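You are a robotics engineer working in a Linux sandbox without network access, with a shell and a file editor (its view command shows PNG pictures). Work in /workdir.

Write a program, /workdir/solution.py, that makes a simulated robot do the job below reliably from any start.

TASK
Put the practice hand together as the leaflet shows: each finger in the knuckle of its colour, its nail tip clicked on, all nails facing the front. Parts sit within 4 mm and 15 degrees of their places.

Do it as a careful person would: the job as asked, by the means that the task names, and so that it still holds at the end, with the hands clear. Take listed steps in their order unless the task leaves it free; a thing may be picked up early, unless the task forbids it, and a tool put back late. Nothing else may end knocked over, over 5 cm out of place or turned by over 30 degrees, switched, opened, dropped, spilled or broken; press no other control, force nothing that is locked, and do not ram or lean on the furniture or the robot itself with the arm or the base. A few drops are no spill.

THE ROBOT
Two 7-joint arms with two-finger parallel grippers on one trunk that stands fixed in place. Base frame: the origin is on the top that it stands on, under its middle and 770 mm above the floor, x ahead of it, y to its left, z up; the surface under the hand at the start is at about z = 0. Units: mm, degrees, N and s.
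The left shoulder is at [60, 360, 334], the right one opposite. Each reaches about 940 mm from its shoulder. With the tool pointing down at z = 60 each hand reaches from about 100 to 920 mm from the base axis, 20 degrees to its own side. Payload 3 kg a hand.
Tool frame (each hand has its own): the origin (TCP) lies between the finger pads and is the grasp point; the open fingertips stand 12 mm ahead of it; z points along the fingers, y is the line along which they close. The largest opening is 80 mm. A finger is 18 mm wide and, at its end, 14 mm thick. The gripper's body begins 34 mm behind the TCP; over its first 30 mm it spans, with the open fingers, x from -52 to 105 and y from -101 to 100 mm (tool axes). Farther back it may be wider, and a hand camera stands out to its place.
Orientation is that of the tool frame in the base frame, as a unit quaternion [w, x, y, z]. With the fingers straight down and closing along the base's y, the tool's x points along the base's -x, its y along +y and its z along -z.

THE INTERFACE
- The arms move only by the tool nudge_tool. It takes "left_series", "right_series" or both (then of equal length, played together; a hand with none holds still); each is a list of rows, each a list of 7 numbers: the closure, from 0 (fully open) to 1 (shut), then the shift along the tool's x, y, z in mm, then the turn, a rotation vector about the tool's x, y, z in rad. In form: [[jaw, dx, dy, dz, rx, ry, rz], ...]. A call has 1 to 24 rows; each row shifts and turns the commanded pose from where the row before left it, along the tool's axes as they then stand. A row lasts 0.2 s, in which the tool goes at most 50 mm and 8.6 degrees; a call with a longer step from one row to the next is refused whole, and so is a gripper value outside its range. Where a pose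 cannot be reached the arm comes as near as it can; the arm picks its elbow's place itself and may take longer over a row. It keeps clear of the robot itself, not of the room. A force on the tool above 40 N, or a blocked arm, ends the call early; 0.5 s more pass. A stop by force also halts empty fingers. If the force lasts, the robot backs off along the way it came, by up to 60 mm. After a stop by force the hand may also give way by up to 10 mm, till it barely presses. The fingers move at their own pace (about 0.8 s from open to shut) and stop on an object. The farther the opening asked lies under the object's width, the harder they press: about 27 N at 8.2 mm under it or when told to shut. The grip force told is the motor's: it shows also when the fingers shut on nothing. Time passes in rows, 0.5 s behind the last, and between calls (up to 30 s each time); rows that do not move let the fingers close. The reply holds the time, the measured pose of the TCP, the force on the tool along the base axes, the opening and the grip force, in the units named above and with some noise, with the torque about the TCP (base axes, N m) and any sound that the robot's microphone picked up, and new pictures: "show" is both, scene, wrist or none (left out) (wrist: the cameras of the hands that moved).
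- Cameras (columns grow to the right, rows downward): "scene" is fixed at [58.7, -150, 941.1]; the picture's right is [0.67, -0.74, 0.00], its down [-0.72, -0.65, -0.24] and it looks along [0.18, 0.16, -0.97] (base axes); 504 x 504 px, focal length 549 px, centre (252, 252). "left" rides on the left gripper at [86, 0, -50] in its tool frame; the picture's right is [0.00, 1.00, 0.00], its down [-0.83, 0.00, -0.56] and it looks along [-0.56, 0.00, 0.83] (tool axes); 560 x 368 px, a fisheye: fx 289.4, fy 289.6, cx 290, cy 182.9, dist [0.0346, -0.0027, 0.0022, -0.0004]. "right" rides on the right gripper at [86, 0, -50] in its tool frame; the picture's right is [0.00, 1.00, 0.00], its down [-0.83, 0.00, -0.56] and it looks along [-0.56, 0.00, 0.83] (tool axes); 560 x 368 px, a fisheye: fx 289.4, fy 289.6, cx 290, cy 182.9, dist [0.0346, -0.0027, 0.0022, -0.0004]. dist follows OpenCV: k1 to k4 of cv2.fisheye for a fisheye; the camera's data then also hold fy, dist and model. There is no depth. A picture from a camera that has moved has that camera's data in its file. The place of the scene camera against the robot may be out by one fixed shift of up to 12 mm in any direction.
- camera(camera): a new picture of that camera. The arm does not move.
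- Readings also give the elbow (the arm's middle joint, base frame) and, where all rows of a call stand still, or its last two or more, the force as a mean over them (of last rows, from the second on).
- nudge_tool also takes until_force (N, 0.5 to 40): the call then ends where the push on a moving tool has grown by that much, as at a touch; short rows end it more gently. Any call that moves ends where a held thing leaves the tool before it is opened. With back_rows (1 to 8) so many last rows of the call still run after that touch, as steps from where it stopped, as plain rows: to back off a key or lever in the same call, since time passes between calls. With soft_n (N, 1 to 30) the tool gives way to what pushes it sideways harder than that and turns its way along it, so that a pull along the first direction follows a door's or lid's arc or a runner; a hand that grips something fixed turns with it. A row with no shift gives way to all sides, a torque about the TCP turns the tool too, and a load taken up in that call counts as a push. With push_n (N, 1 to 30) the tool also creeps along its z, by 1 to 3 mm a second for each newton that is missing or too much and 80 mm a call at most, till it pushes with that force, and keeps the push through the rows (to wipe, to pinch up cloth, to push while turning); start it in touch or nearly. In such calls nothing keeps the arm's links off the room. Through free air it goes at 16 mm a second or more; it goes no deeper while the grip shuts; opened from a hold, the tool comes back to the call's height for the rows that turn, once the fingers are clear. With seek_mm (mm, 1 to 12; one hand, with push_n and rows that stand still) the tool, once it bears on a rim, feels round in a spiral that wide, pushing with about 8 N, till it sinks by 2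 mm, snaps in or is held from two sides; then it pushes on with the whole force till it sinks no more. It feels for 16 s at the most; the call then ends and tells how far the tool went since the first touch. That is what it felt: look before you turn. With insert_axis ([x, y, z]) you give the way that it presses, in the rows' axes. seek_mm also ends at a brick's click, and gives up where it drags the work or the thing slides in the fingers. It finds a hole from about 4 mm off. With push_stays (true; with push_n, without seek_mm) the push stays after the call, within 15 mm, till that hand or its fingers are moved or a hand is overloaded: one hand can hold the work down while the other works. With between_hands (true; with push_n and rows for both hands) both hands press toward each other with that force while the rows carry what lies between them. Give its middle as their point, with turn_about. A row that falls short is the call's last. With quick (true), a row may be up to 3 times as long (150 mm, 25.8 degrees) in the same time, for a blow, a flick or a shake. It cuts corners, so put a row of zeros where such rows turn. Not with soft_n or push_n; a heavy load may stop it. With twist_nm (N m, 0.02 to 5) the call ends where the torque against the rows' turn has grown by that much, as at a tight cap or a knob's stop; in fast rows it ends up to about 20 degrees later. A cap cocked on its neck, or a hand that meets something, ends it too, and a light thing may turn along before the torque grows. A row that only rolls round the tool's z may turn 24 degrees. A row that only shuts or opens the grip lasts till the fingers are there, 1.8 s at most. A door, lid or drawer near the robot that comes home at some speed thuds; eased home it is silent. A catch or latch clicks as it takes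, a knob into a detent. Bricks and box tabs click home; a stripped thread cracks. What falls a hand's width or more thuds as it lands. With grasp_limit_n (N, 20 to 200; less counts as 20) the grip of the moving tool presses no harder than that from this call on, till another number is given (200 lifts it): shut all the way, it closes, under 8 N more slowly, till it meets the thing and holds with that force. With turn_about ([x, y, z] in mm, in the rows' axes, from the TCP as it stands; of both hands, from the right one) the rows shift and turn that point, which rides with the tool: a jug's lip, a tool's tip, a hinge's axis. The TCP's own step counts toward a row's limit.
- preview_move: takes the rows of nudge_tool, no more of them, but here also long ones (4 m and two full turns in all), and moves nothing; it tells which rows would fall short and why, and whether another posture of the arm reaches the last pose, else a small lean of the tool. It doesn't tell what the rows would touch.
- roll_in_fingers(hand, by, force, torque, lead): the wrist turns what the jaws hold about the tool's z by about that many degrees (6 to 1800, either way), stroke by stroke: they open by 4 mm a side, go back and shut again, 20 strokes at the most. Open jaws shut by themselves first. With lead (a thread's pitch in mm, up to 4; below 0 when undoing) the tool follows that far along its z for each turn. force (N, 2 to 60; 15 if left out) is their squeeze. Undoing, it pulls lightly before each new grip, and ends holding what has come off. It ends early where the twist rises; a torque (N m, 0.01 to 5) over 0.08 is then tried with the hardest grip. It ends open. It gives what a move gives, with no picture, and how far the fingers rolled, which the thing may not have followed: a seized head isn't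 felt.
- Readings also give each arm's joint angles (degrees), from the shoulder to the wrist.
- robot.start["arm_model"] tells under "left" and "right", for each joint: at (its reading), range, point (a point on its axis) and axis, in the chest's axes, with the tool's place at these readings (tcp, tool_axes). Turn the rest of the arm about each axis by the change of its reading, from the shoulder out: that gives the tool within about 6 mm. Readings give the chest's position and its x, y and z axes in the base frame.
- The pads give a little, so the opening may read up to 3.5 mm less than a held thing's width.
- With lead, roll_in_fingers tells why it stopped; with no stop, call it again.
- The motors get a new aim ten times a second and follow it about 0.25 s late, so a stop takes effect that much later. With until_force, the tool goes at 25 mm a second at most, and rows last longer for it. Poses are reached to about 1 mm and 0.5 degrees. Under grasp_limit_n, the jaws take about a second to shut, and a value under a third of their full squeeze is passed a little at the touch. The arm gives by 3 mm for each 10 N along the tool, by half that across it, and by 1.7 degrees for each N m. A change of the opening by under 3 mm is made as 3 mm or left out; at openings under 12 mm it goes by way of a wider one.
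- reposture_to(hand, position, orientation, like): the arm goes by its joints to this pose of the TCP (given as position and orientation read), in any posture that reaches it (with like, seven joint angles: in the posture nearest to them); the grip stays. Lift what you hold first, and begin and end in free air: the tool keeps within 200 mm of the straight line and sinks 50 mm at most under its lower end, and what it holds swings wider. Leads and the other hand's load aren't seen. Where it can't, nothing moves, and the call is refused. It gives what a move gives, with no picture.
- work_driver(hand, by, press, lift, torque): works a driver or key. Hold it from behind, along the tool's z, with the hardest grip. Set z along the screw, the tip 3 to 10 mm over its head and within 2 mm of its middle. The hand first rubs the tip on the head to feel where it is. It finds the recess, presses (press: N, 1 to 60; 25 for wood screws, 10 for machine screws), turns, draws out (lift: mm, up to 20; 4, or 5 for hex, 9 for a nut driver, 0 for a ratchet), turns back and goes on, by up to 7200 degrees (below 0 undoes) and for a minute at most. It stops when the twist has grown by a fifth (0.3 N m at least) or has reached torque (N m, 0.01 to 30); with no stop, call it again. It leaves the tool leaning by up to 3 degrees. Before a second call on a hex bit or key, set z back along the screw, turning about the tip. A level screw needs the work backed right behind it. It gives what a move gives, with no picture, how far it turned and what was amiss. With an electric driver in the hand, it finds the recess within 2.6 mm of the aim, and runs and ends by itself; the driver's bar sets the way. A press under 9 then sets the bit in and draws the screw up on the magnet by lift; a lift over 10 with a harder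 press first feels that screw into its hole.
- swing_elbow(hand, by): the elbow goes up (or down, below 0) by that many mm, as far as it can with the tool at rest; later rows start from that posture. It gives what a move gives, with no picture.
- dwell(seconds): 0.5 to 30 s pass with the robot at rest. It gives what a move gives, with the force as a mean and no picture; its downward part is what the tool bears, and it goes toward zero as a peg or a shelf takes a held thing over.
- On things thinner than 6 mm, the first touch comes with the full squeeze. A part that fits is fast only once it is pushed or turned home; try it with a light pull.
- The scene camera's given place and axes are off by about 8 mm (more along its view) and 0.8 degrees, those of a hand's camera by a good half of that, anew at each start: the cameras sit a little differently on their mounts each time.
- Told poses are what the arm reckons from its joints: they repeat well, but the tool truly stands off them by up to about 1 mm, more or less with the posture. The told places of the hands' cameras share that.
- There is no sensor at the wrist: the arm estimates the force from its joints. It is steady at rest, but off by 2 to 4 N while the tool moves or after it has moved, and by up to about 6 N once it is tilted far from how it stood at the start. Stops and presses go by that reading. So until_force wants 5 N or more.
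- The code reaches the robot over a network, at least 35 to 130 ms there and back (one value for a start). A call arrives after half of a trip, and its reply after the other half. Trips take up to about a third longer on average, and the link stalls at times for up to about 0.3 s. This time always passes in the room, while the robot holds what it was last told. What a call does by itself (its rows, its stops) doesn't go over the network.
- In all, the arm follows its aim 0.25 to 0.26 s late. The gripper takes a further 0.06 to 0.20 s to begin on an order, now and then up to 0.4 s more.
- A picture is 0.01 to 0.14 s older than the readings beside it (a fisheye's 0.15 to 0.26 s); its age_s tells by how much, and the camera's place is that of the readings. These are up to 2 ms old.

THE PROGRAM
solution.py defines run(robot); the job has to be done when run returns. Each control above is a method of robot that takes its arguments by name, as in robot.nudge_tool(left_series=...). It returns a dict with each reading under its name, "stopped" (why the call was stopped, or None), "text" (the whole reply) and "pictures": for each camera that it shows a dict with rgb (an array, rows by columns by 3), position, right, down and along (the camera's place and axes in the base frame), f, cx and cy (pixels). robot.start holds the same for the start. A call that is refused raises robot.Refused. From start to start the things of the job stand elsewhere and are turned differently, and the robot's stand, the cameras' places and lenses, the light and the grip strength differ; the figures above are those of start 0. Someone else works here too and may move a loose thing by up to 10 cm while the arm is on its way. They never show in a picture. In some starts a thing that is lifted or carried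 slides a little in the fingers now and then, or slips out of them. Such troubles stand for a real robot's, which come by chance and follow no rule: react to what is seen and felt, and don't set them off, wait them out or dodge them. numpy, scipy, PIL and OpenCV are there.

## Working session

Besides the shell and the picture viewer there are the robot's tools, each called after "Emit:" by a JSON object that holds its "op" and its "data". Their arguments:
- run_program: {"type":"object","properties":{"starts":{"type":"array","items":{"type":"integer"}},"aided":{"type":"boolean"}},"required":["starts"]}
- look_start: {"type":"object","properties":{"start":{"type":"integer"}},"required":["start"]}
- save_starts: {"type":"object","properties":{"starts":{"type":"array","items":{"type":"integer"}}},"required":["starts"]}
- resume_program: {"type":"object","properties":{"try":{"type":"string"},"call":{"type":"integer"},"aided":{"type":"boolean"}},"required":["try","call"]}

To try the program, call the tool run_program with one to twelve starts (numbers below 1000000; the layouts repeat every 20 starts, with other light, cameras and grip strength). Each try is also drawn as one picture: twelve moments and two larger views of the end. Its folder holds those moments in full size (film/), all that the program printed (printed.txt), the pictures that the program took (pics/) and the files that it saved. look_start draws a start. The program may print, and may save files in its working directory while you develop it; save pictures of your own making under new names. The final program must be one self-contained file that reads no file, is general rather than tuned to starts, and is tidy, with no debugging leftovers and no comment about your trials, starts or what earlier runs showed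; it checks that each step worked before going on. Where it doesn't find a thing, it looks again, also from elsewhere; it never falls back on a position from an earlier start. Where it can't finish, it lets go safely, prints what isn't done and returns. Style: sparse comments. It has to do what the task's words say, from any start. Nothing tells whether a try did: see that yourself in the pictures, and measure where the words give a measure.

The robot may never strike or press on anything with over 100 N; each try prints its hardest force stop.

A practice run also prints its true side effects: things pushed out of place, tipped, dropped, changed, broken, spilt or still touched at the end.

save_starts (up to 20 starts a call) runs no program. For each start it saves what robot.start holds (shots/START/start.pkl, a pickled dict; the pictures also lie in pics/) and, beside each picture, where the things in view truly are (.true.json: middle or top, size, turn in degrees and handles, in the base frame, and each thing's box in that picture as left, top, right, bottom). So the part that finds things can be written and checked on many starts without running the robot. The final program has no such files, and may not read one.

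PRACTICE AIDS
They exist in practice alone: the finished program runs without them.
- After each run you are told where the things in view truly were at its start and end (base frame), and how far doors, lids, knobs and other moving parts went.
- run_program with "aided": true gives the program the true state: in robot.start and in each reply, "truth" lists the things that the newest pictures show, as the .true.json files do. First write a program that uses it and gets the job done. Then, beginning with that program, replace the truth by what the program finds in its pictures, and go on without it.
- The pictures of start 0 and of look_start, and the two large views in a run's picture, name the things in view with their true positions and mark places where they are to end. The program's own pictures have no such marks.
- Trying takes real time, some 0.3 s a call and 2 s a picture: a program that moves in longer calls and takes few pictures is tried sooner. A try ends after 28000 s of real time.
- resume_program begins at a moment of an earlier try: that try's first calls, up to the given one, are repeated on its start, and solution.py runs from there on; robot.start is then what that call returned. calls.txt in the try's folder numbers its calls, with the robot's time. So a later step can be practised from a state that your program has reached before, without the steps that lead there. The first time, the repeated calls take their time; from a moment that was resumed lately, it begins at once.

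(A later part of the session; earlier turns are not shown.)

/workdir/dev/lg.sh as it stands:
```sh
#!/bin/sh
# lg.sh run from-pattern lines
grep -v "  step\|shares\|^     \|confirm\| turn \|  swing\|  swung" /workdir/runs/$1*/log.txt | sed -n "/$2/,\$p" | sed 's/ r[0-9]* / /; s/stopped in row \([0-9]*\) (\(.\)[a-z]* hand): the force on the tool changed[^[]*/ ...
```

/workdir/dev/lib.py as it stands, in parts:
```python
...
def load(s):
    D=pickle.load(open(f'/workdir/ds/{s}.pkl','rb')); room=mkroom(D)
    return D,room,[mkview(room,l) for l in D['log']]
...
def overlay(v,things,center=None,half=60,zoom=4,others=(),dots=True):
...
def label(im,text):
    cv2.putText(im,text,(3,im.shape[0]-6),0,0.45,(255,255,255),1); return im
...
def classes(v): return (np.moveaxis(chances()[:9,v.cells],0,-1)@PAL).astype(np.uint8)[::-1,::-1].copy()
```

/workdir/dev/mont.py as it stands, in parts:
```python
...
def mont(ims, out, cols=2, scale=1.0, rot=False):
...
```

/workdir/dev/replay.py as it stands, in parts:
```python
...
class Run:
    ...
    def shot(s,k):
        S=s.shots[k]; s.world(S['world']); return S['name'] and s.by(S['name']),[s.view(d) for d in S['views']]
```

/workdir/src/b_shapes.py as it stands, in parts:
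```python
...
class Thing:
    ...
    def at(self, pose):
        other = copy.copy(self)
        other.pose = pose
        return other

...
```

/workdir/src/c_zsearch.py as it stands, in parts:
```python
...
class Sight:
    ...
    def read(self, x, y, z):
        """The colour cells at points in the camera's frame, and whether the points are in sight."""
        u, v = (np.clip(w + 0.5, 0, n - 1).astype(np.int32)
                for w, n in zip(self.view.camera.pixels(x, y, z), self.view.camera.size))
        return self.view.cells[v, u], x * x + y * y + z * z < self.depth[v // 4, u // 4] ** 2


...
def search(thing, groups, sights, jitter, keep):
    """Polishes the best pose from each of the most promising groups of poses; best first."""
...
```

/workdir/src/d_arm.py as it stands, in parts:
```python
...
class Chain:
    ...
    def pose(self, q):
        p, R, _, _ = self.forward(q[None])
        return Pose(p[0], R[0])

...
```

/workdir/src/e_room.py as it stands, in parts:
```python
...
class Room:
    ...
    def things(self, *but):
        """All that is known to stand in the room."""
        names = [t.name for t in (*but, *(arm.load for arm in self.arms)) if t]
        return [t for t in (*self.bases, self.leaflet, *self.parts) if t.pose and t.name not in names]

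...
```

```bash
cd /workdir; sh dev/lg.sh 043_start108 'fetch thumb' 125 175
```

```text
c216 t329 fetch thumb finger right 2.35 False
c225 t365 fit#37 thumb finger 0.69 [ 0.85 -2.39 0.82 -2.76 -0.31 20.64]
c229 t372 grip 26.30 [0.28 0.06 0.33] [0.5 0.5 0.4]
c231 t375 set down thumb finger [439.73 270.05 18.72]
c245 t407 parts 1 0 0
c245 t407 fetch thumb finger right 6.25 False
c253 t447 fit#38 thumb finger 0.75 [-0.47 0.16 -0.47 -0.43 0.46 -0.19]
c257 t453 grip -1.20 [-0.33 0.19 0.13] [ 0.3 -0.1 0.8]
c261 t457 load#39 thumb finger 0.77 [-0.06 -0.1 0.71 0.01 -0.12 -1.39]
c261 t457 handover thumb finger 4.82 [399.9 -2.83 271.32] [400. 10.35 292.2 ]
c272 t474 fit#40 thumb finger 0.71 [ 0.24 -1.7 1.28 0.99 -2.13 -1.13]
c276 t480 grip -1.00 [ 0.05 -0.09 0.03] [2.8 0.2 1.7]
c280 t483 load#41 thumb finger 0.73 [ 0.11 -0.25 -0.13 0.47 0.08 -0.48]
c286 t492 load#42 thumb finger 0.70 [ 0.13 -0.19 -0.02 0.28 -0.11 24.65]
c286 t492 base#43 practice hand 0.80 [-1.54 -1.44 -0. -0. 0. -0.09]
c286 t492 socket 0.98 [-0.03 0.09 -0. ]
c289 t499 load#44 thumb finger 0.67 [ 0.09 -0.11 0.12 0.23 0.06 24.01]
c289 t499 base#45 practice hand 0.56 [ 0.72 -0.18 -0. -0. -0. -0.21]
c289 t499 socket 0.85 [-0.47 0.08 0. ]
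c292 t501 load#46 thumb finger 0.65 [ 0.02 -0.12 0.23 0.18 0.16 23.7 ]
c292 t501 base#47 practice hand 0.53 [ 0.93 0.15 -0. -0. -0. 0.29]
c292 t501 socket 0.75 [-0.78 0.39 0. ]
c296 t506 down 14.34 [-0.13 1.02 14.34 0.14 -0.17 -0.01] [0.9 2.6 2.2] False
c300 t525 loose 0.32 0.58 0.50 0.57
c300 t525 load#48 thumb finger 0.50 [ 0. 0. 0. -0. -0. -1.45]
c300 t525 down 5.68 [ 0.9 -0.73 4.05 -0.11 0.35 -1.56] [1.3 3.2 8.7] False
c303 t528 loose 0.32 0.53 0.65 0.35
c303 t528 load#49 thumb finger 0.65 [0. 0. 0. 0. 0. 0.]
c303 t528 down 3.57 [ 0.41 0.47 3.01 0.24 0.32 -0.66] [2.4 1.9 3.1] False
c306 t532 load#50 thumb finger 0.61 [-0.03 -0.01 -0.09 0.23 -0.39 -0.18]
c306 t532 base#51 practice hand 0.23 [-0.17 2.69 0. 0. 0. -0.49]
c306 t532 socket 0.19 [-0.26 0.06 -0. ]
c310 t538 down 6.55 [-3.34 0.44 5.66 -0.1 -0. -0.09] [1.2 1.1 1.9] False
c313 t540 load#52 thumb finger 0.60 [-0.09 -0.06 0. 0.18 -0.23 -0.6 ]
c313 t540 down 6.28 [-2.66 0.12 5.58 0.05 0.05 -0.1 ] [0.5 1.1 1.2] False
c316 t543 load#53 thumb finger 0.60 [-0.04 -0.07 -0.12 0.18 -0.2 -0.9 ]
c316 t543 down 6.19 [-2.33 -0.07 5.78 -0.05 0.1 -0.11] [0. 1.1 2.6] False
c319 t545 load#54 thumb finger 0.61 [-0.05 -0.02 -0.09 0.24 -0.36 -0.86]
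c319 t545 base#55 practice hand 0.32 [ 0.06 3.62 0. 0. 0. -0.5 ]
c319 t545 socket 0.13 [-0.03 0.09 0. ]
c323 t551 down 6.38 [-2.55 0.32 5.82 -0.03 -0.33 -0.01] [-0.7 2.9 2.4] False
c326 t553 load#56 thumb finger 0.61 [-0.12 -0.02 -0.02 0.16 -0.26 -0.67]
c326 t553 down 6.46 [-2.41 0.2 5.9 -0.03 -0.33 -0.01] [-1. 1.6 3.2] False
c329 t556 load#57 thumb finger 0.60 [-0.1 -0.01 -0.05 0.15 -0.29 -0.53]
c329 t556 down 5.89 [-2.52 0.81 5.23 -0.03 -0.33 -0.01] [1.5 1.5 1.4] False
c332 t558 load#58 thumb finger 0.60 [-0.14 0.03 0.01 0.24 -0.31 -0.25]
c332 t558 base#59 practice hand 0.34 [ 0.05 3.9 -0. 0. -0. -0.7 ]
c332 t558 socket 0.07 [-0.02 -0.08 -0. ]
c336 t564 down 5.70 [-2.87 0.7 4.93 -0.12 0.07 0.11] [-0.1 1.2 1.7] False
c339 t566 load#60 thumb finger 0.61 [-0.05 -0.05 -0.08 0.16 -0.41 -0.65]
c339 t566 down 5.12 [-2.16 0.57 4.74 -0.22 0.13 0.1 ] [-0.2 1.6 2. ] False
c342 t568 load#61 thumb finger 0.60 [-0.03 -0.07 -0.17 0.14 -0.43 -1. ]
c342 t568 down 4.98 [-1.97 0.45 4.77 -0.22 0.13 0.1 ] [0.4 2.8 4.4] False
c345 t571 load#62 thumb finger 0.61 [ 0. -0.04 -0.21 0.21 -0.52 -1. ]
c345 t571 base#63 practice hand 0.26 [ 0.07 3.67 0. 0. 0. -0.48]
c345 t571 socket 0.15 [-0.01 0.3 0. ]
c349 t577 down 5.20 [-2.31 0.84 4.63 -0.29 -0.03 -0.23] [0.3 1.3 2.2] False
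c352 t579 load#64 thumb finger 0.61 [-0.06 -0.08 -0.18 0.1 -0.29 -1.17]
c352 t579 down 5.18 [-2.11 0.75 4.67 -0.29 -0.03 -0.23] [-0.8 2. 2.5] False
c355 t581 load#65 thumb finger 0.60 [-0.11 -0.02 -0.05 0.14 -0.33 -0.97]
c355 t581 down 5.48 [-2.93 0.94 4.46 -0.29 -0.03 -0.23] [0.1 0.7 1.4] False
c358 t584 load#66 thumb finger 0.62 [-0.11 -0.02 -0.09 0.29 -0.34 -0.96]
c358 t584 base#67 practice hand 0.30 [ 0.05 4.16 0. 0. 0. -0.61]
c358 t584 socket 0.15 [ 0.07 -0.22 -0. ]
c362 t590 down 5.04 [-1.83 -0.52 4.71 0.12 -0.14 0.4 ] [0.5 2.5 3.4] False
c365 t592 load#68 thumb finger 0.60 [-0.14 0. -0.06 0.16 -0.24 -0.65]
c365 t592 down 5.10 [-1.63 -0.57 4.84 0.12 -0.14 0.4 ] [1.2 1.3 2.7] False
c368 t594 load#69 thumb finger 0.59 [-0.11 -0.03 -0.08 0.14 -0.25 -0.67]
c368 t594 down 4.90 [-2.17 -0.54 4.38 0.12 -0.14 0.4 ] [ 0.2 -0.3 2.9] False
c371 t597 load#70 thumb finger 0.61 [-0.13 -0. -0.11 0.26 -0.29 -0.67]
c371 t597 base#71 practice hand 0.26 [-0.09 4.18 0. 0. 0. -0.5 ]
c371 t597 socket 0.13 [-0.3 -0.24 -0. ]
c375 t602 down 4.16 [-2.11 -0.22 3.61 0.09 -0.06 0.26] [-0.6 0.2 1.7] False
c378 t604 load#72 thumb finger 0.61 [-0.05 -0.02 -0.31 0.17 -0.19 -0.81]
c378 t604 down 4.00 [-1.85 -0.35 3.77 0.09 -0.06 0.26] [-0.2 1.3 2.8] False
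c381 t607 load#73 thumb finger 0.60 [-0.08 -0.02 -0.28 0.19 -0.21 -0.86]
c381 t607 down 3.73 [-1.71 -0.49 3.51 0.09 -0.06 0.26] [-0.3 1.1 1.5] False
c384 t610 load#74 thumb finger 0.61 [-0.11 -0. -0.19 0.26 -0.2 -0.84]
c384 t610 base#75 practice hand 0.18 [-0.08 4.18 0. 0. 0. -0.23]
c384 t610 socket 0.14 [-0.12 -0.16 -0. ]
c388 t616 down 3.43 [-1.22 0.06 3.21 0.16 -0.16 0.1 ] [-0.5 0.9 2.2] False
c391 t618 load#76 thumb finger 0.61 [-0.11 0. -0.1 0.2 -0.27 -0.72]
c391 t618 down 3.44 [-1.04 -0.2 3.22 0.16 -0.16 0.1 ] [-0.3 0.7 2. ] False
c394 t620 load#77 thumb finger 0.60 [-0.09 0. -0.14 0.19 -0.28 -0.61]
c394 t620 down 3.27 [-1.71 -0.15 2.75 0.16 -0.16 0.1 ] [-0.9 0.3 1.3] False
c397 t623 load#78 thumb finger 0.71 [ 0.47 0.25 0.51 0.08 -0.47 -0.84]
c397 t623 base#79 practice hand 0.22 [ 0.07 4.49 0. 0. 0. -0.36]
c397 t623 socket 0.12 [ 0.01 -0.02 -0. ]
c401 t631 down -5.50 [ 2.06 -0.1 -5.11 0.15 0. 0.27] [1.1 1.7 2.9] True
c406 t635 seated#80 thumb finger
c406 t635 trouble#81 the thumb finger is not seen in its place @ assemble:1628 step:1644 insert:1787
c436 t679 bases ['nail tip board', 'practice hand', 'finger block']
c436 t679 either way [np.float32(24362.086), np.float32(-7157.1445)]
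c436 t679 bases met 0.73
c473 t743 calibrated 0.82 [array([-0.49, 4.5 , 2.55, -0.64, -0.16, -0.1 ]), array([-0.81, 0.49, -1.64, 0.12, 0.02, -0.53])]
c473 t743 parts 6 1 1
c482 t766 parts 1 0 0
c482 t766 survey#82 
c482 t766 fetch thumb finger right 3.59 False
c493 t791 fit#83 thumb finger 0.51 [ -0.28 1.05 0.94 -1.2 0.57 118.92]
c497 t797 grip -2.50 [-0.19 0.28 -0.26] [ 0. 2.3 -0.1]
c499 t801 set down thumb finger [419.58 274.69 16.69]
c500 t808 !reposture_to stopped (right hand): the held thing left the tool; the commanded pose is now the measured one ['heard: thud']
c500 t808 trouble#84 the thumb finger slipped out @ assemble:1628 step:1656 relocate:1847 set_down:1881 take_over:1178 travel:1112 <genexpr>:1112 swing:957 read:894
c529 t856 bases ['nail tip board', 'practice hand', 'finger block']
c529 t856 either way [np.float32(24993.64), np.float32(-8499.545)]
c529 t856 bases met 0.68
c568 t923 calibrated 0.80 [array([-0.25, 4.91, 2.45, -0.59, -0.2 , -0.07]), array([-0.8 , 0.37, -1.68, 0.12, 0.02, -0.52])]
c568 t923 parts 6 2 2
c589 t968 parts 2 0 0
c589 t968 survey#85 
c589 t968 fetch thumb finger left 6.11 False
c598 t999 fit#86 thumb finger 0.70 [ 0.77 -0.63 -0.05 -1.28 -2.6 0.64]
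c602 t1005 grip -1.20 [ 0.53 0.06 -0.31] [0.5 0.1 2.7]
c606 t1009 load#87 thumb finger 0.66 [ 0.18 0.1 -0.53 0.17 -0.04 -0.82]
c606 t1009 handover thumb finger 3.85 [400.1 6.23 333.62] [400. -17.32 347.32]
c617 t1026 fit#88 thumb finger 0.56 [ 0.67 -0.85 2.82 0.03 1.79 -0.11]
c621 t1032 grip -1.20 [ 0.2 0. -0.17] [-1.3 0.5 0.6]
c625 t1035 load#89 thumb finger 0.66 [ 0.06 0.25 0.27 0.06 0.17 -2.21]
c630 t1044 load#90 thumb finger 0.70 [ 0.01 0.3 0.1 -0.13 0.28 -14.82]
c630 t1044 base#91 practice hand 0.83 [-0.85 -0.39 -0. 0. 0. 0.13]
c630 t1044 socket 0.87 [ 0.06 -0.24 0. ]
c633 t1051 load#92 thumb finger 0.72 [ 0.06 0.26 0.16 0.02 0.3 -14.8 ]
c633 t1051 base#93 practice hand 0.76 [ 0.2 -0.27 -0. 0. 0. -0.06]
c633 t1051 socket 0.77 [0. 0.07 0. ]
```

```bash
cd /workdir/dev; cat > t108.py <<'EOF'
from replay import *
n=sys.argv[1]; r=Run(n); j=r.job; ims=[]
half=int(sys.argv[2])
for k in map(int,sys.argv[3:]):
    p,views=r.shot(k); v=views[-1]; arm=v.arm
    c=p.centre if p is not j.hand else (arm.load.at(v.pose@arm.hold).pose.p)
    ims.append(label(overlay(v,[p],c,half,200/half,[t for t in j.things(p)]),'%d %s'%(k,r.shots[k]['tag'])))
mont(ims,'/workdir/v/a.png',4)
EOF
python3 t108.py 043_start108 80 40 41 42 44 46 47 48 49 50 51 58 78
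```

```text
(no output)
```

View /workdir/v/a.png

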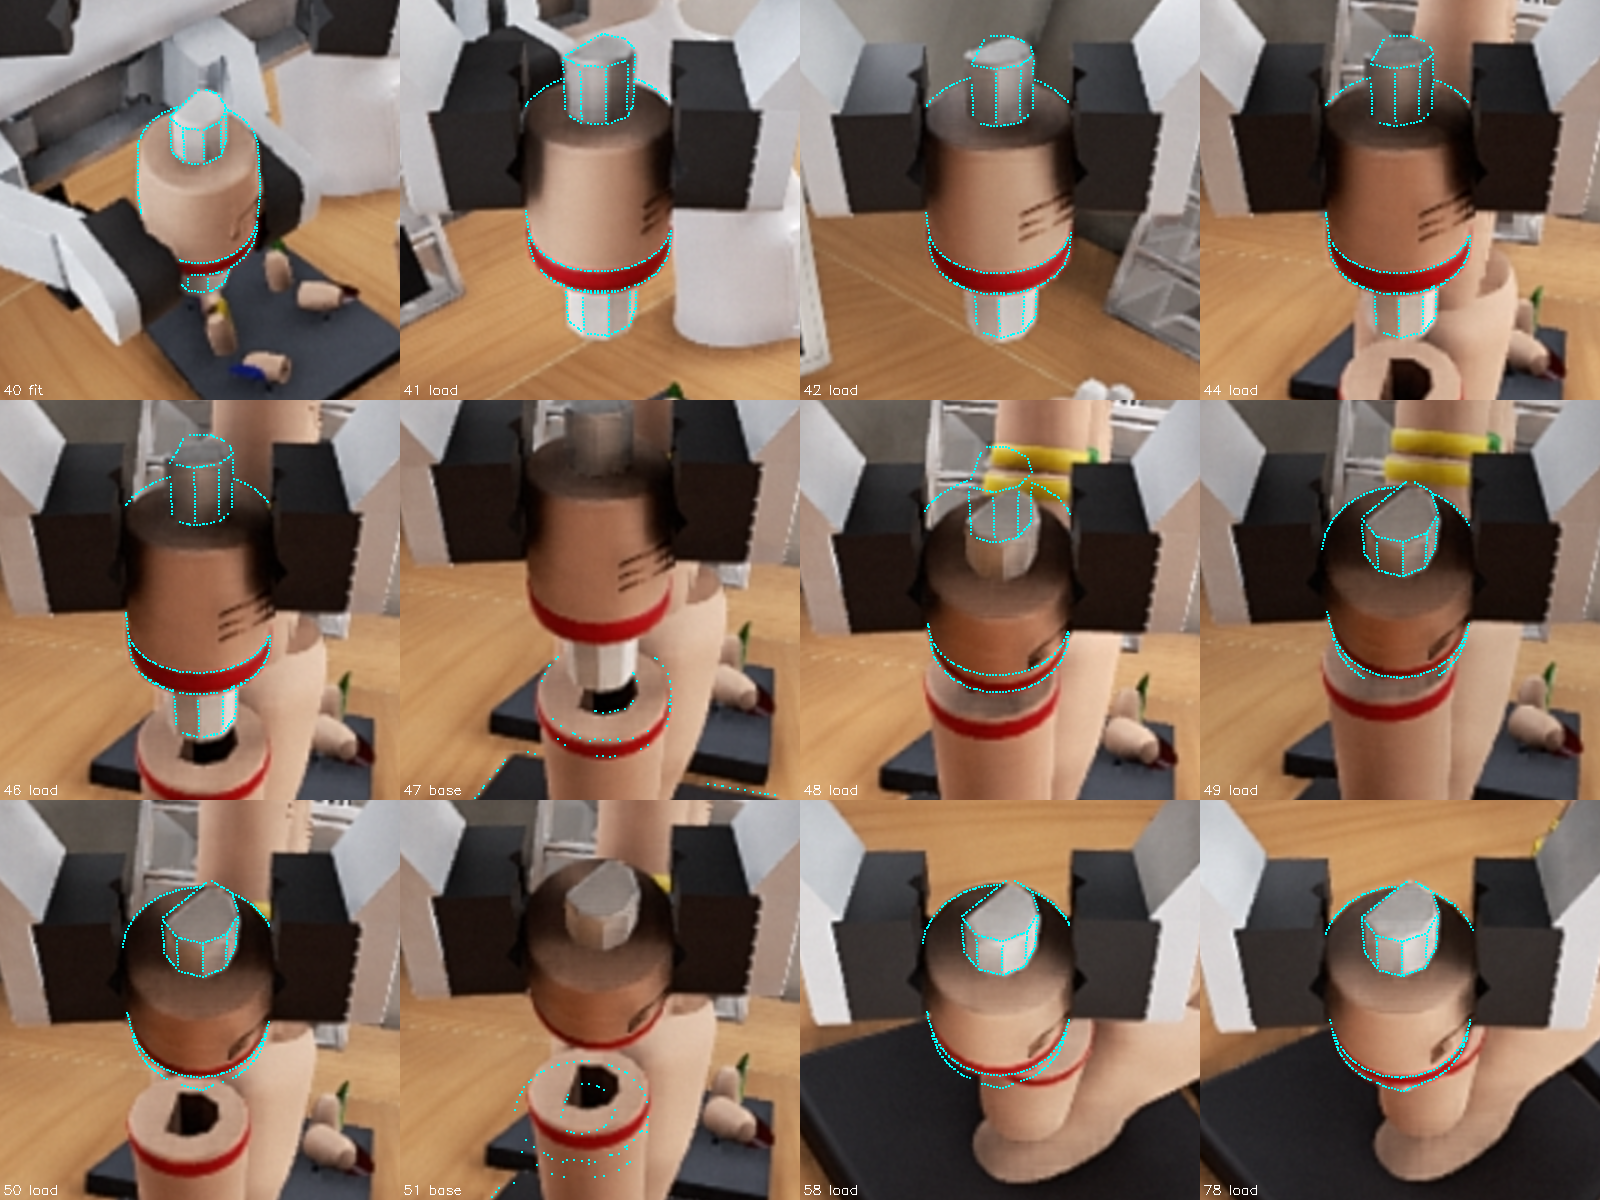

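```bash
cd /workdir/dev; cat > t109.py <<'EOF'
import glob,re,sys,numpy as np
allmet=[]
for d in sorted(sum([glob.glob('/workdir/runs/%s*'%n) for n in sys.argv[1:]],[])):
    try: L=open(d+'/log.txt').read().split('\n')
    except: continue
    name=None; seq=[]; mets=[]
    for l in L:
        m=re.match(r'c(\d+) t(\d+) r\d+ +(\S+) ?(.*)',l)
        if not m: continue
        t=int(m[2]); tag=m[3].split('#')[0]; rest=m[4]
        if tag=='load':
            name=re.match(r'(\w+ (finger|nail tip))',rest)[1]; mets=[]
        if tag=='base': mets.append(float(re.search(r' (\d\.\d\d) ',rest)[1]))
        if tag=='socket': mets.append(float(rest.split()[0]))
        if tag=='down':
            if not seq and mets: allmet.append((np.mean(mets),d[-6:],name))
            seq.append('%s%s'%(rest.split()[0],'' if t-last<9 else '(seek %ds)'%(t-last)))
        if tag in('seated','trouble','set'):
            if len(seq)>1 and ('finger' in name or len(seq)>2): print(d[-12:],name,tag,' '.join(seq[:14]))
            seq=[]
        last=t
allmet.sort(); print(len(allmet),[('%.2f'%a,b,c) for a,b,c in allmet[:12]])
EOF
python3 t109.py 033 034 038 042 043
```

```text
/033_start45 middle finger seated 11.75(seek 19s) 11.83 -0.26
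/033_start48 index nail tip seated 6.83 4.94 -1.63
/034_start59 thumb finger seated 5.45 0.22
/038_start63 thumb nail tip trouble 6.92 7.67 6.79 7.71 7.71 7.87 7.57 7.41 6.47 7.63
/038_start63 thumb nail tip set 7.72 8.00 7.23 7.85 7.88 8.61 8.13 8.95 7.68 8.28
/038_start65 index finger seated 3.21 0.45
/038_start75 little nail tip seated 6.99 7.09 -0.36
/042_start83 little finger seated 12.70 0.42
043_start106 little finger seated 12.56 0.14
043_start107 index finger seated 16.70 2.92
043_start108 thumb finger seated 14.34 5.68 3.57 6.55 6.28 6.19 6.38 6.46 5.89 5.70 5.12 4.98 5.20 5.18
043_start108 little nail tip seated 9.47 10.16 7.98 0.72
043_start110 ring finger seated 8.06 6.77 2.56
043_start111 middle finger seated 12.34 0.34
043_start111 index finger seated 13.29 0.84
043_start111 thumb finger seated 11.82 -0.39
043_start111 middle nail tip seated 6.10 7.43 -0.93
474 [('0.55', 'tart67', 'thumb nail tip'), ('0.55', 'tart57', 'thumb finger'), ('0.57', 'tart51', 'thumb finger'), ('0.58', 'art102', 'thumb nail tip'), ('0.58', 'tart51', 'thumb nail tip'), ('0.59', 'tart41', 'thumb finger'), ('0.59', 'tart55', 'thumb nail tip'), ('0.59', 'tart75', 'thumb nail tip'), ('0.59', 'art102', 'thumb finger'), ('0.59', 'art106', 'thumb nail tip'), ('0.59', 'tart52', 'thumb finger'), ('0.60', 'tart52', 'thumb nail tip')]
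```

```bash
cd /workdir; for s in 042_start83 043_start106 043_start107 043_start110 043_start111 033_start45; do echo == $s; grep -v "  step\|shares\|^     \|confirm\|  swing\|  swung" runs/$s/log.txt | grep -B4 -A3 -E ' down ([3-9]|1[0-9])\.' | grep -v "^--" | sed 's/ r[0-9]* / /; s/  */ /g' | cut -c1-140 | head -24; done
```

```text
== 042_start83
c191 t308 socket 0.85 [ 0.16 -0.08 0. ]
c194 t311 load#34 little finger 0.66 [ 0.08 0.15 -0.21 0.08 0. 0.5 ]
c194 t311 base#35 practice hand 0.67 [-0.25 -0.07 -0. -0. 0. 0.15]
c194 t311 socket 0.77 [ 0.27 -0.1 0. ]
c198 t315 down 12.70 [ 0.28 -0.57 12.7 0.03 -0.17 -0.09] [-0.1 1.5 -0.5] False
c199 t319 down 0.42 [ 0.36 -0.31 0.42 0.03 -0.17 -0.09] [ 2. -0.6 -0.3] True
c204 t323 seated#36 little finger
c205 t324 fetch thumb finger right 3.45 True
== 043_start106
c206 t323 socket 0.80 [ 0.41 -0.05 0. ]
c209 t326 load#34 little finger 0.61 [ 0.1 -0.19 -0.03 -0.41 -0.09 -0.78]
c209 t326 base#35 practice hand 0.59 [-0.03 -0.05 -0. -0. 0. -0.06]
c209 t326 socket 0.75 [ 0.43 -0.07 0. ]
c213 t330 down 12.56 [ 0.44 -0.5 12.56 0.16 -0.22 0.02] [ 0.1 -0.6 -0.9] False
c214 t334 down 0.14 [ 0.28 -0.16 0.14 0.15 0.01 0.02] [ 1.5 1.4 -0.5] True
c219 t338 seated#36 little finger
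c220 t339 fetch thumb finger right 2.24 False
== 043_start107
c170 t262 socket 0.84 [-0.05 0.32 -0. ]
c173 t264 load#25 index finger 0.67 [-0. 0.17 2. 0.33 -0.06 0.26]
c173 t264 base#26 practice hand 0.74 [-0.01 0.02 -0. -0. -0. -0.05]
c173 t264 socket 0.80 [-0.01 0.29 -0. ]
c177 t269 down 16.70 [-0.17 -0.25 16.7 0.12 0.12 0.16] [-0.4 0.8 1.6] False
c179 t278 !nudge_tool stopped in row 2 (right hand): it sank and bears again, or is held from two sides; the commanded pose is now the measu
c179 t278 down 2.92 [-3.44 0.14 2.86 0.25 -0.79 0.24] [3.1 3.2 0.3] True
c184 t282 seated#27 index finger
== 043_start110
c130 t213 socket 0.87 [ 0.19 0.14 -0. ]
c133 t216 load#16 ring finger 0.78 [ 0.1 0.13 0.19 -0.08 -0.14 -2.42]
c133 t216 base#17 practice hand 0.73 [ 0.01 0.03 -0. -0. 0. 0.04]
c133 t216 socket 0.83 [ 0.13 0.16 -0. ]
c137 t222 down 8.06 [-0.24 0.04 8.06 -0.01 -0.14 0.1 ] [-0.7 1.3 0.5] False
c140 t225 load#18 ring finger 0.79 [ 0.1 0.2 -0.07 -0.13 -0.48 -15.94]
c140 t225 down 6.77 [-0.01 0.16 7.03 0.1 -0.17 0.09] [-2. -0.1 -0.4] False
c141 t228 down 2.56 [-0.12 0.07 2.82 0.06 -0.28 0.09] [-2.6 -0.6 -0.8] True
c146 t233 seated#19 ring finger
c147 t234 fetch index finger right 0.53 True
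== 043_start111
c93 t161 socket 0.85 [ 0.12 -0. 0. ]
c96 t164 load#7 middle finger 0.73 [-0.03 0.4 0.2 -0.15 0.3 -0.83]
c96 t164 base#8 practice hand 0.73 [ 0.02 0.05 -0. 0. -0. 0.05]
c96 t164 socket 0.82 [0.13 0.05 0. ]
c100 t169 down 12.34 [ 0.49 0.03 12.33 -0.06 -0.34 0.19] [ 0.5 -1.1 0.7] False
c101 t172 down 0.34 [ 0.52 0.14 0.33 -0.06 -0.34 0.19] [-0.5 -1.1 1.9] True
c106 t177 seated#9 middle finger
c107 t178 fetch ring finger right 0.09 True
c164 t265 socket 0.74 [-0.14 0.1 -0. ]
c167 t268 load#25 index finger 0.70 [ 0.35 0.31 -0.18 0.13 -1.34 1.21]
c167 t268 base#26 practice hand 0.62 [ 0.12 -0. -0. -0. -0. 0.03]
c167 t268 socket 0.72 [-0.17 0.14 -0. ]
c171 t272 down 13.29 [-0.93 0.31 13.27 0.03 0.07 -0.04] [ 0.8 -0.3 0.4] False
c172 t276 down 0.84 [-0.54 0.05 0.83 0.04 0.06 0.07] [0. 0.3 1.7] True
c177 t281 seated#27 index finger
c178 t282 fetch little finger right 1.01 True
c237 t376 socket 0.79 [-0.33 0.06 -0. ]
c240 t378 load#43 thumb finger 0.71 [ 0.04 -0.08 0.33 -0.13 0.09 0.42]
c240 t378 base#44 practice hand 0.49 [ 1.21 -0.38 -0. -0. -0. 0.42]
c240 t378 socket 0.75 [-0.87 0.95 0. ]
c244 t383 down 11.82 [ 0.55 -0.02 11.82 -0.02 0.01 0.03] [1.7 1.2 0.7] False
c245 t386 down -0.39 [ 0.63 0.1 -0.39 -0.03 -0.02 -0.01] [1.3 0.4 1.6] True
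c250 t391 seated#45 thumb finger
c251 t392 fetch middle nail tip left 1.04 True
== 033_start45
c104 t190 socket 0.85 [ 0.15 -0.14 -0. ]
c107 t193 load#7 middle finger 0.76 [-0.06 0.25 -0.25 0.15 0.12 14.71]
c107 t193 base#8 practice hand 0.76 [-0.06 0.06 -0. 0. -0. 0. ]
c107 t193 socket 0.82 [ 0.15 -0.13 -0. ]
c112 t215 down 11.75 [-1.78 0.91 11.74 -0.39 -0.14 -0.27] [-2.4 3.1 4.5] False
c116 t235 loose 0.50 0.83
c116 t235 load#9 middle finger 0.83 [0. 0. 0. 0. 0. 0.]
c116 t235 down 11.83 [-3.5 -1.92 10.57 -0.5 -0.14 1.56] [-0.4 4.2 6.9] False
c119 t238 load#10 middle finger 0.82 [-0.01 0.03 0.02 -0.05 0.03 -0.28]
c119 t238 base#11 practice hand 0.45 [-0.78 0.44 -0. 0. 0. -0.28]
c119 t238 socket 0.49 [-1. -0.72 0. ]
```

```bash
cd /workdir/dev; cat > t110.py <<'EOF'
from replay import *
ims=[]
for a in sys.argv[1:]:
    n,k=a.split(':'); r=Run(n); j=r.job
    p,views=r.shot(int(k)); v=views[-1]
    ims.append(label(overlay(v,[p],None,0,1,[t for t in j.things(p)]),a)); ims.append(classes(v))
mont(ims,'/workdir/v/a.png',2)
EOF
python3 t110.py 043_start105:44 043_start105:48 043_start106:112 043_start107:81
```

```text
(no output)
```

View /workdir/v/a.png

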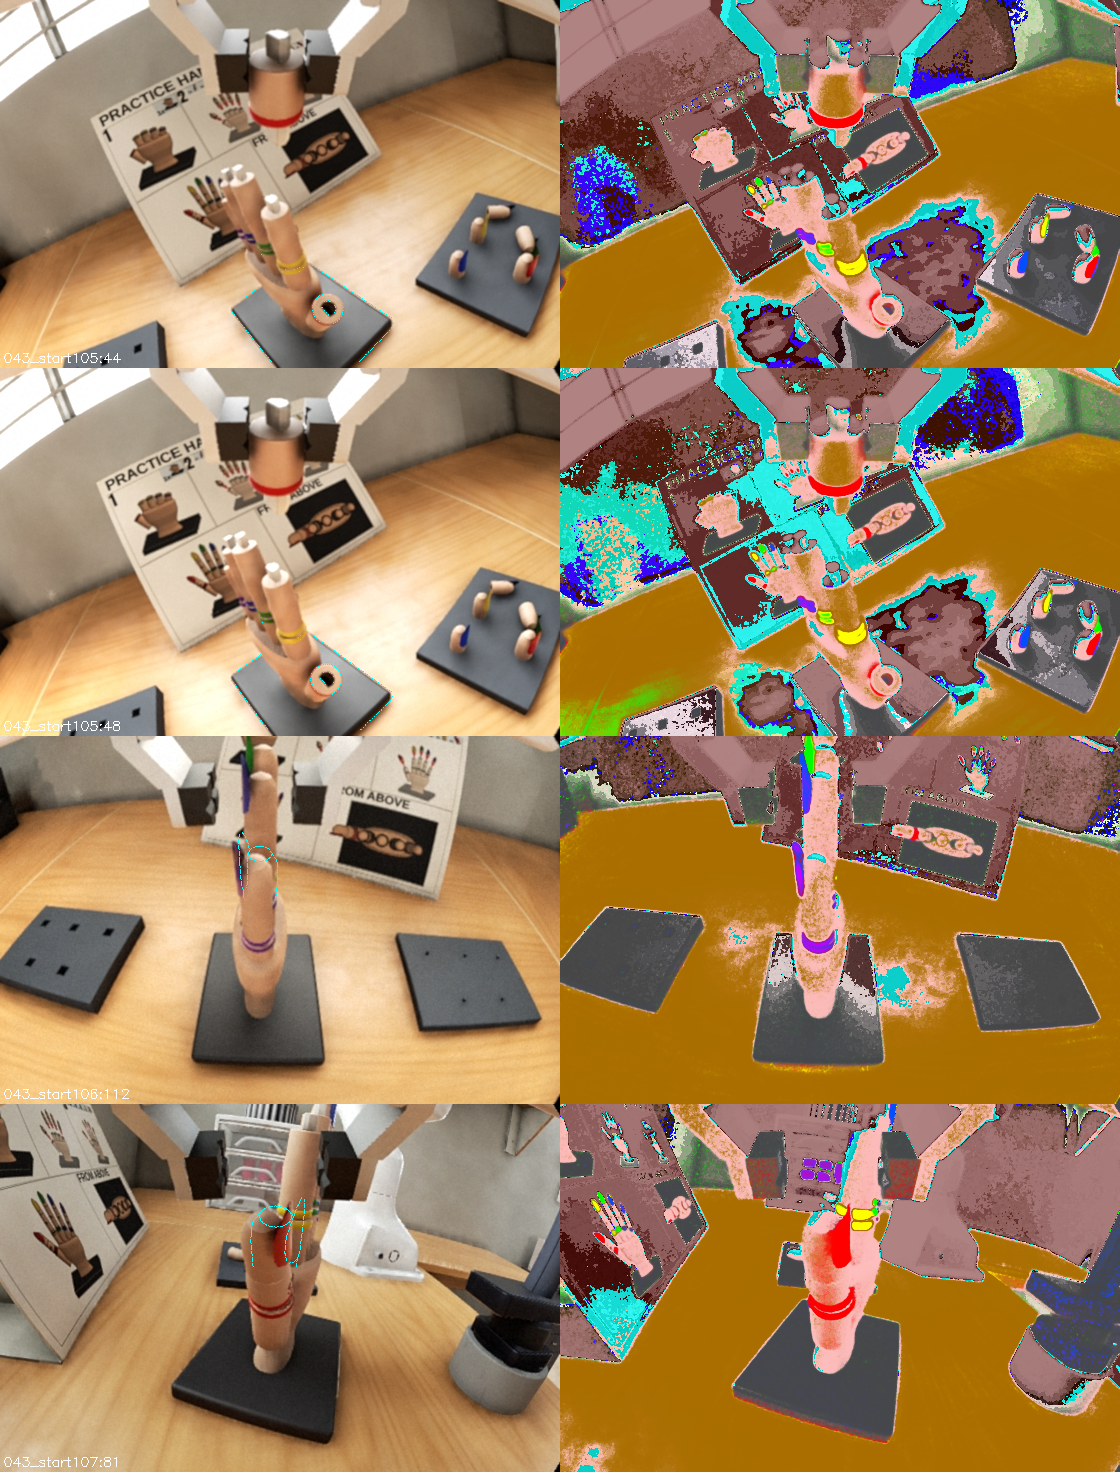

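```bash
cd /workdir/dev; cat > t111.py <<'EOF'
from replay import *
ims=[]
for a in sys.argv[1:]:
    n,k=a.split(':'); r=Run(n); j=r.job
    p,views=r.shot(int(k))
    for v in views[-2:]: ims.append(label(overlay(v,[p],p.centre,60,3.3,[t for t in j.things(p)]),a))
mont(ims,'/workdir/v/a.png',4)
EOF
sh lg.sh 043_start104 'fetch thumb' 22 170; grep 'confirm thumb f' ../runs/043_start104/log.txt; python3 t111.py 043_start104:37 043_start104:40
```

```text
c219 t343 fetch thumb finger right 2.49 False
c227 t363 fit#37 thumb finger 0.30 [-0.15 0.18 -0.68 -0.39 -1.81 15.28]
c227 t363 trouble#38 the thumb finger is not as it was @ assemble:1628 step:1654 fetch:1673
c258 t411 bases ['nail tip board', 'practice hand', 'finger block']
c258 t411 either way [np.float32(28853.883), np.float32(-9548.555)]
c258 t411 bases met 0.72
c294 t475 calibrated 0.82 [array([ 5.75, 0.62, 0.18, 0.26, 0.15, -0.11]), array([ -0.49, -2.9 , -13.58, -0.02, 0.06, -0.02])]
c294 t475 parts 6 1 1
c306 t507 parts 1 0 0
c306 t507 survey#39 
c306 t507 fetch thumb finger left 4.47 False
c317 t536 fit#40 thumb finger 0.73 [ -0.46 1.09 0.25 1.41 1.77 -78.96]
c321 t542 grip -1.00 [ 0.16 -0.43 -0.21] [-2.1 0.3 0. ]
c325 t547 load#41 thumb finger 0.73 [ 0.08 0.37 0.11 -0.01 -0.08 -0.33]
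c325 t547 handover thumb finger 2.57 [399.63 1.12 332.54] [400. -17.32 347.32]
c336 t562 fit#42 thumb finger 0.74 [-1.06 0.36 2.25 -0.7 -1.66 72.08]
c337 t564 handover thumb finger 3.28 [399.63 1.12 272.54] [400. -17.32 287.32]
c349 t585 fit#43 thumb finger 0.68 [ 0.53 0.79 1.17 0.17 -1.35 9.7 ]
c353 t592 grip -0.80 [-0.16 -0.03 0.1 ] [-0.4 -1. 0.6]
c357 t595 load#44 thumb finger 0.69 [ 0.07 -0.08 0.11 -0.17 -0.01 -0.7 ]
c362 t604 load#45 thumb finger 0.70 [ 0.11 0.1 0.06 -0.3 -0.05 -1.41]
c362 t604 base#46 practice hand 0.65 [-0.6 0.19 -0. 0. 0. 0.13]
c71 t121 r104 confirm thumb finger 0.00 [392. 302.  11.]
c81 t148 r124 confirm thumb finger 0.61 [392. 302.  11.]
c294 t475 r438 confirm thumb finger 0.69 [451. 245.  11.]
c306 t507 r457 confirm thumb finger 0.66 [451. 246.  12.]
```

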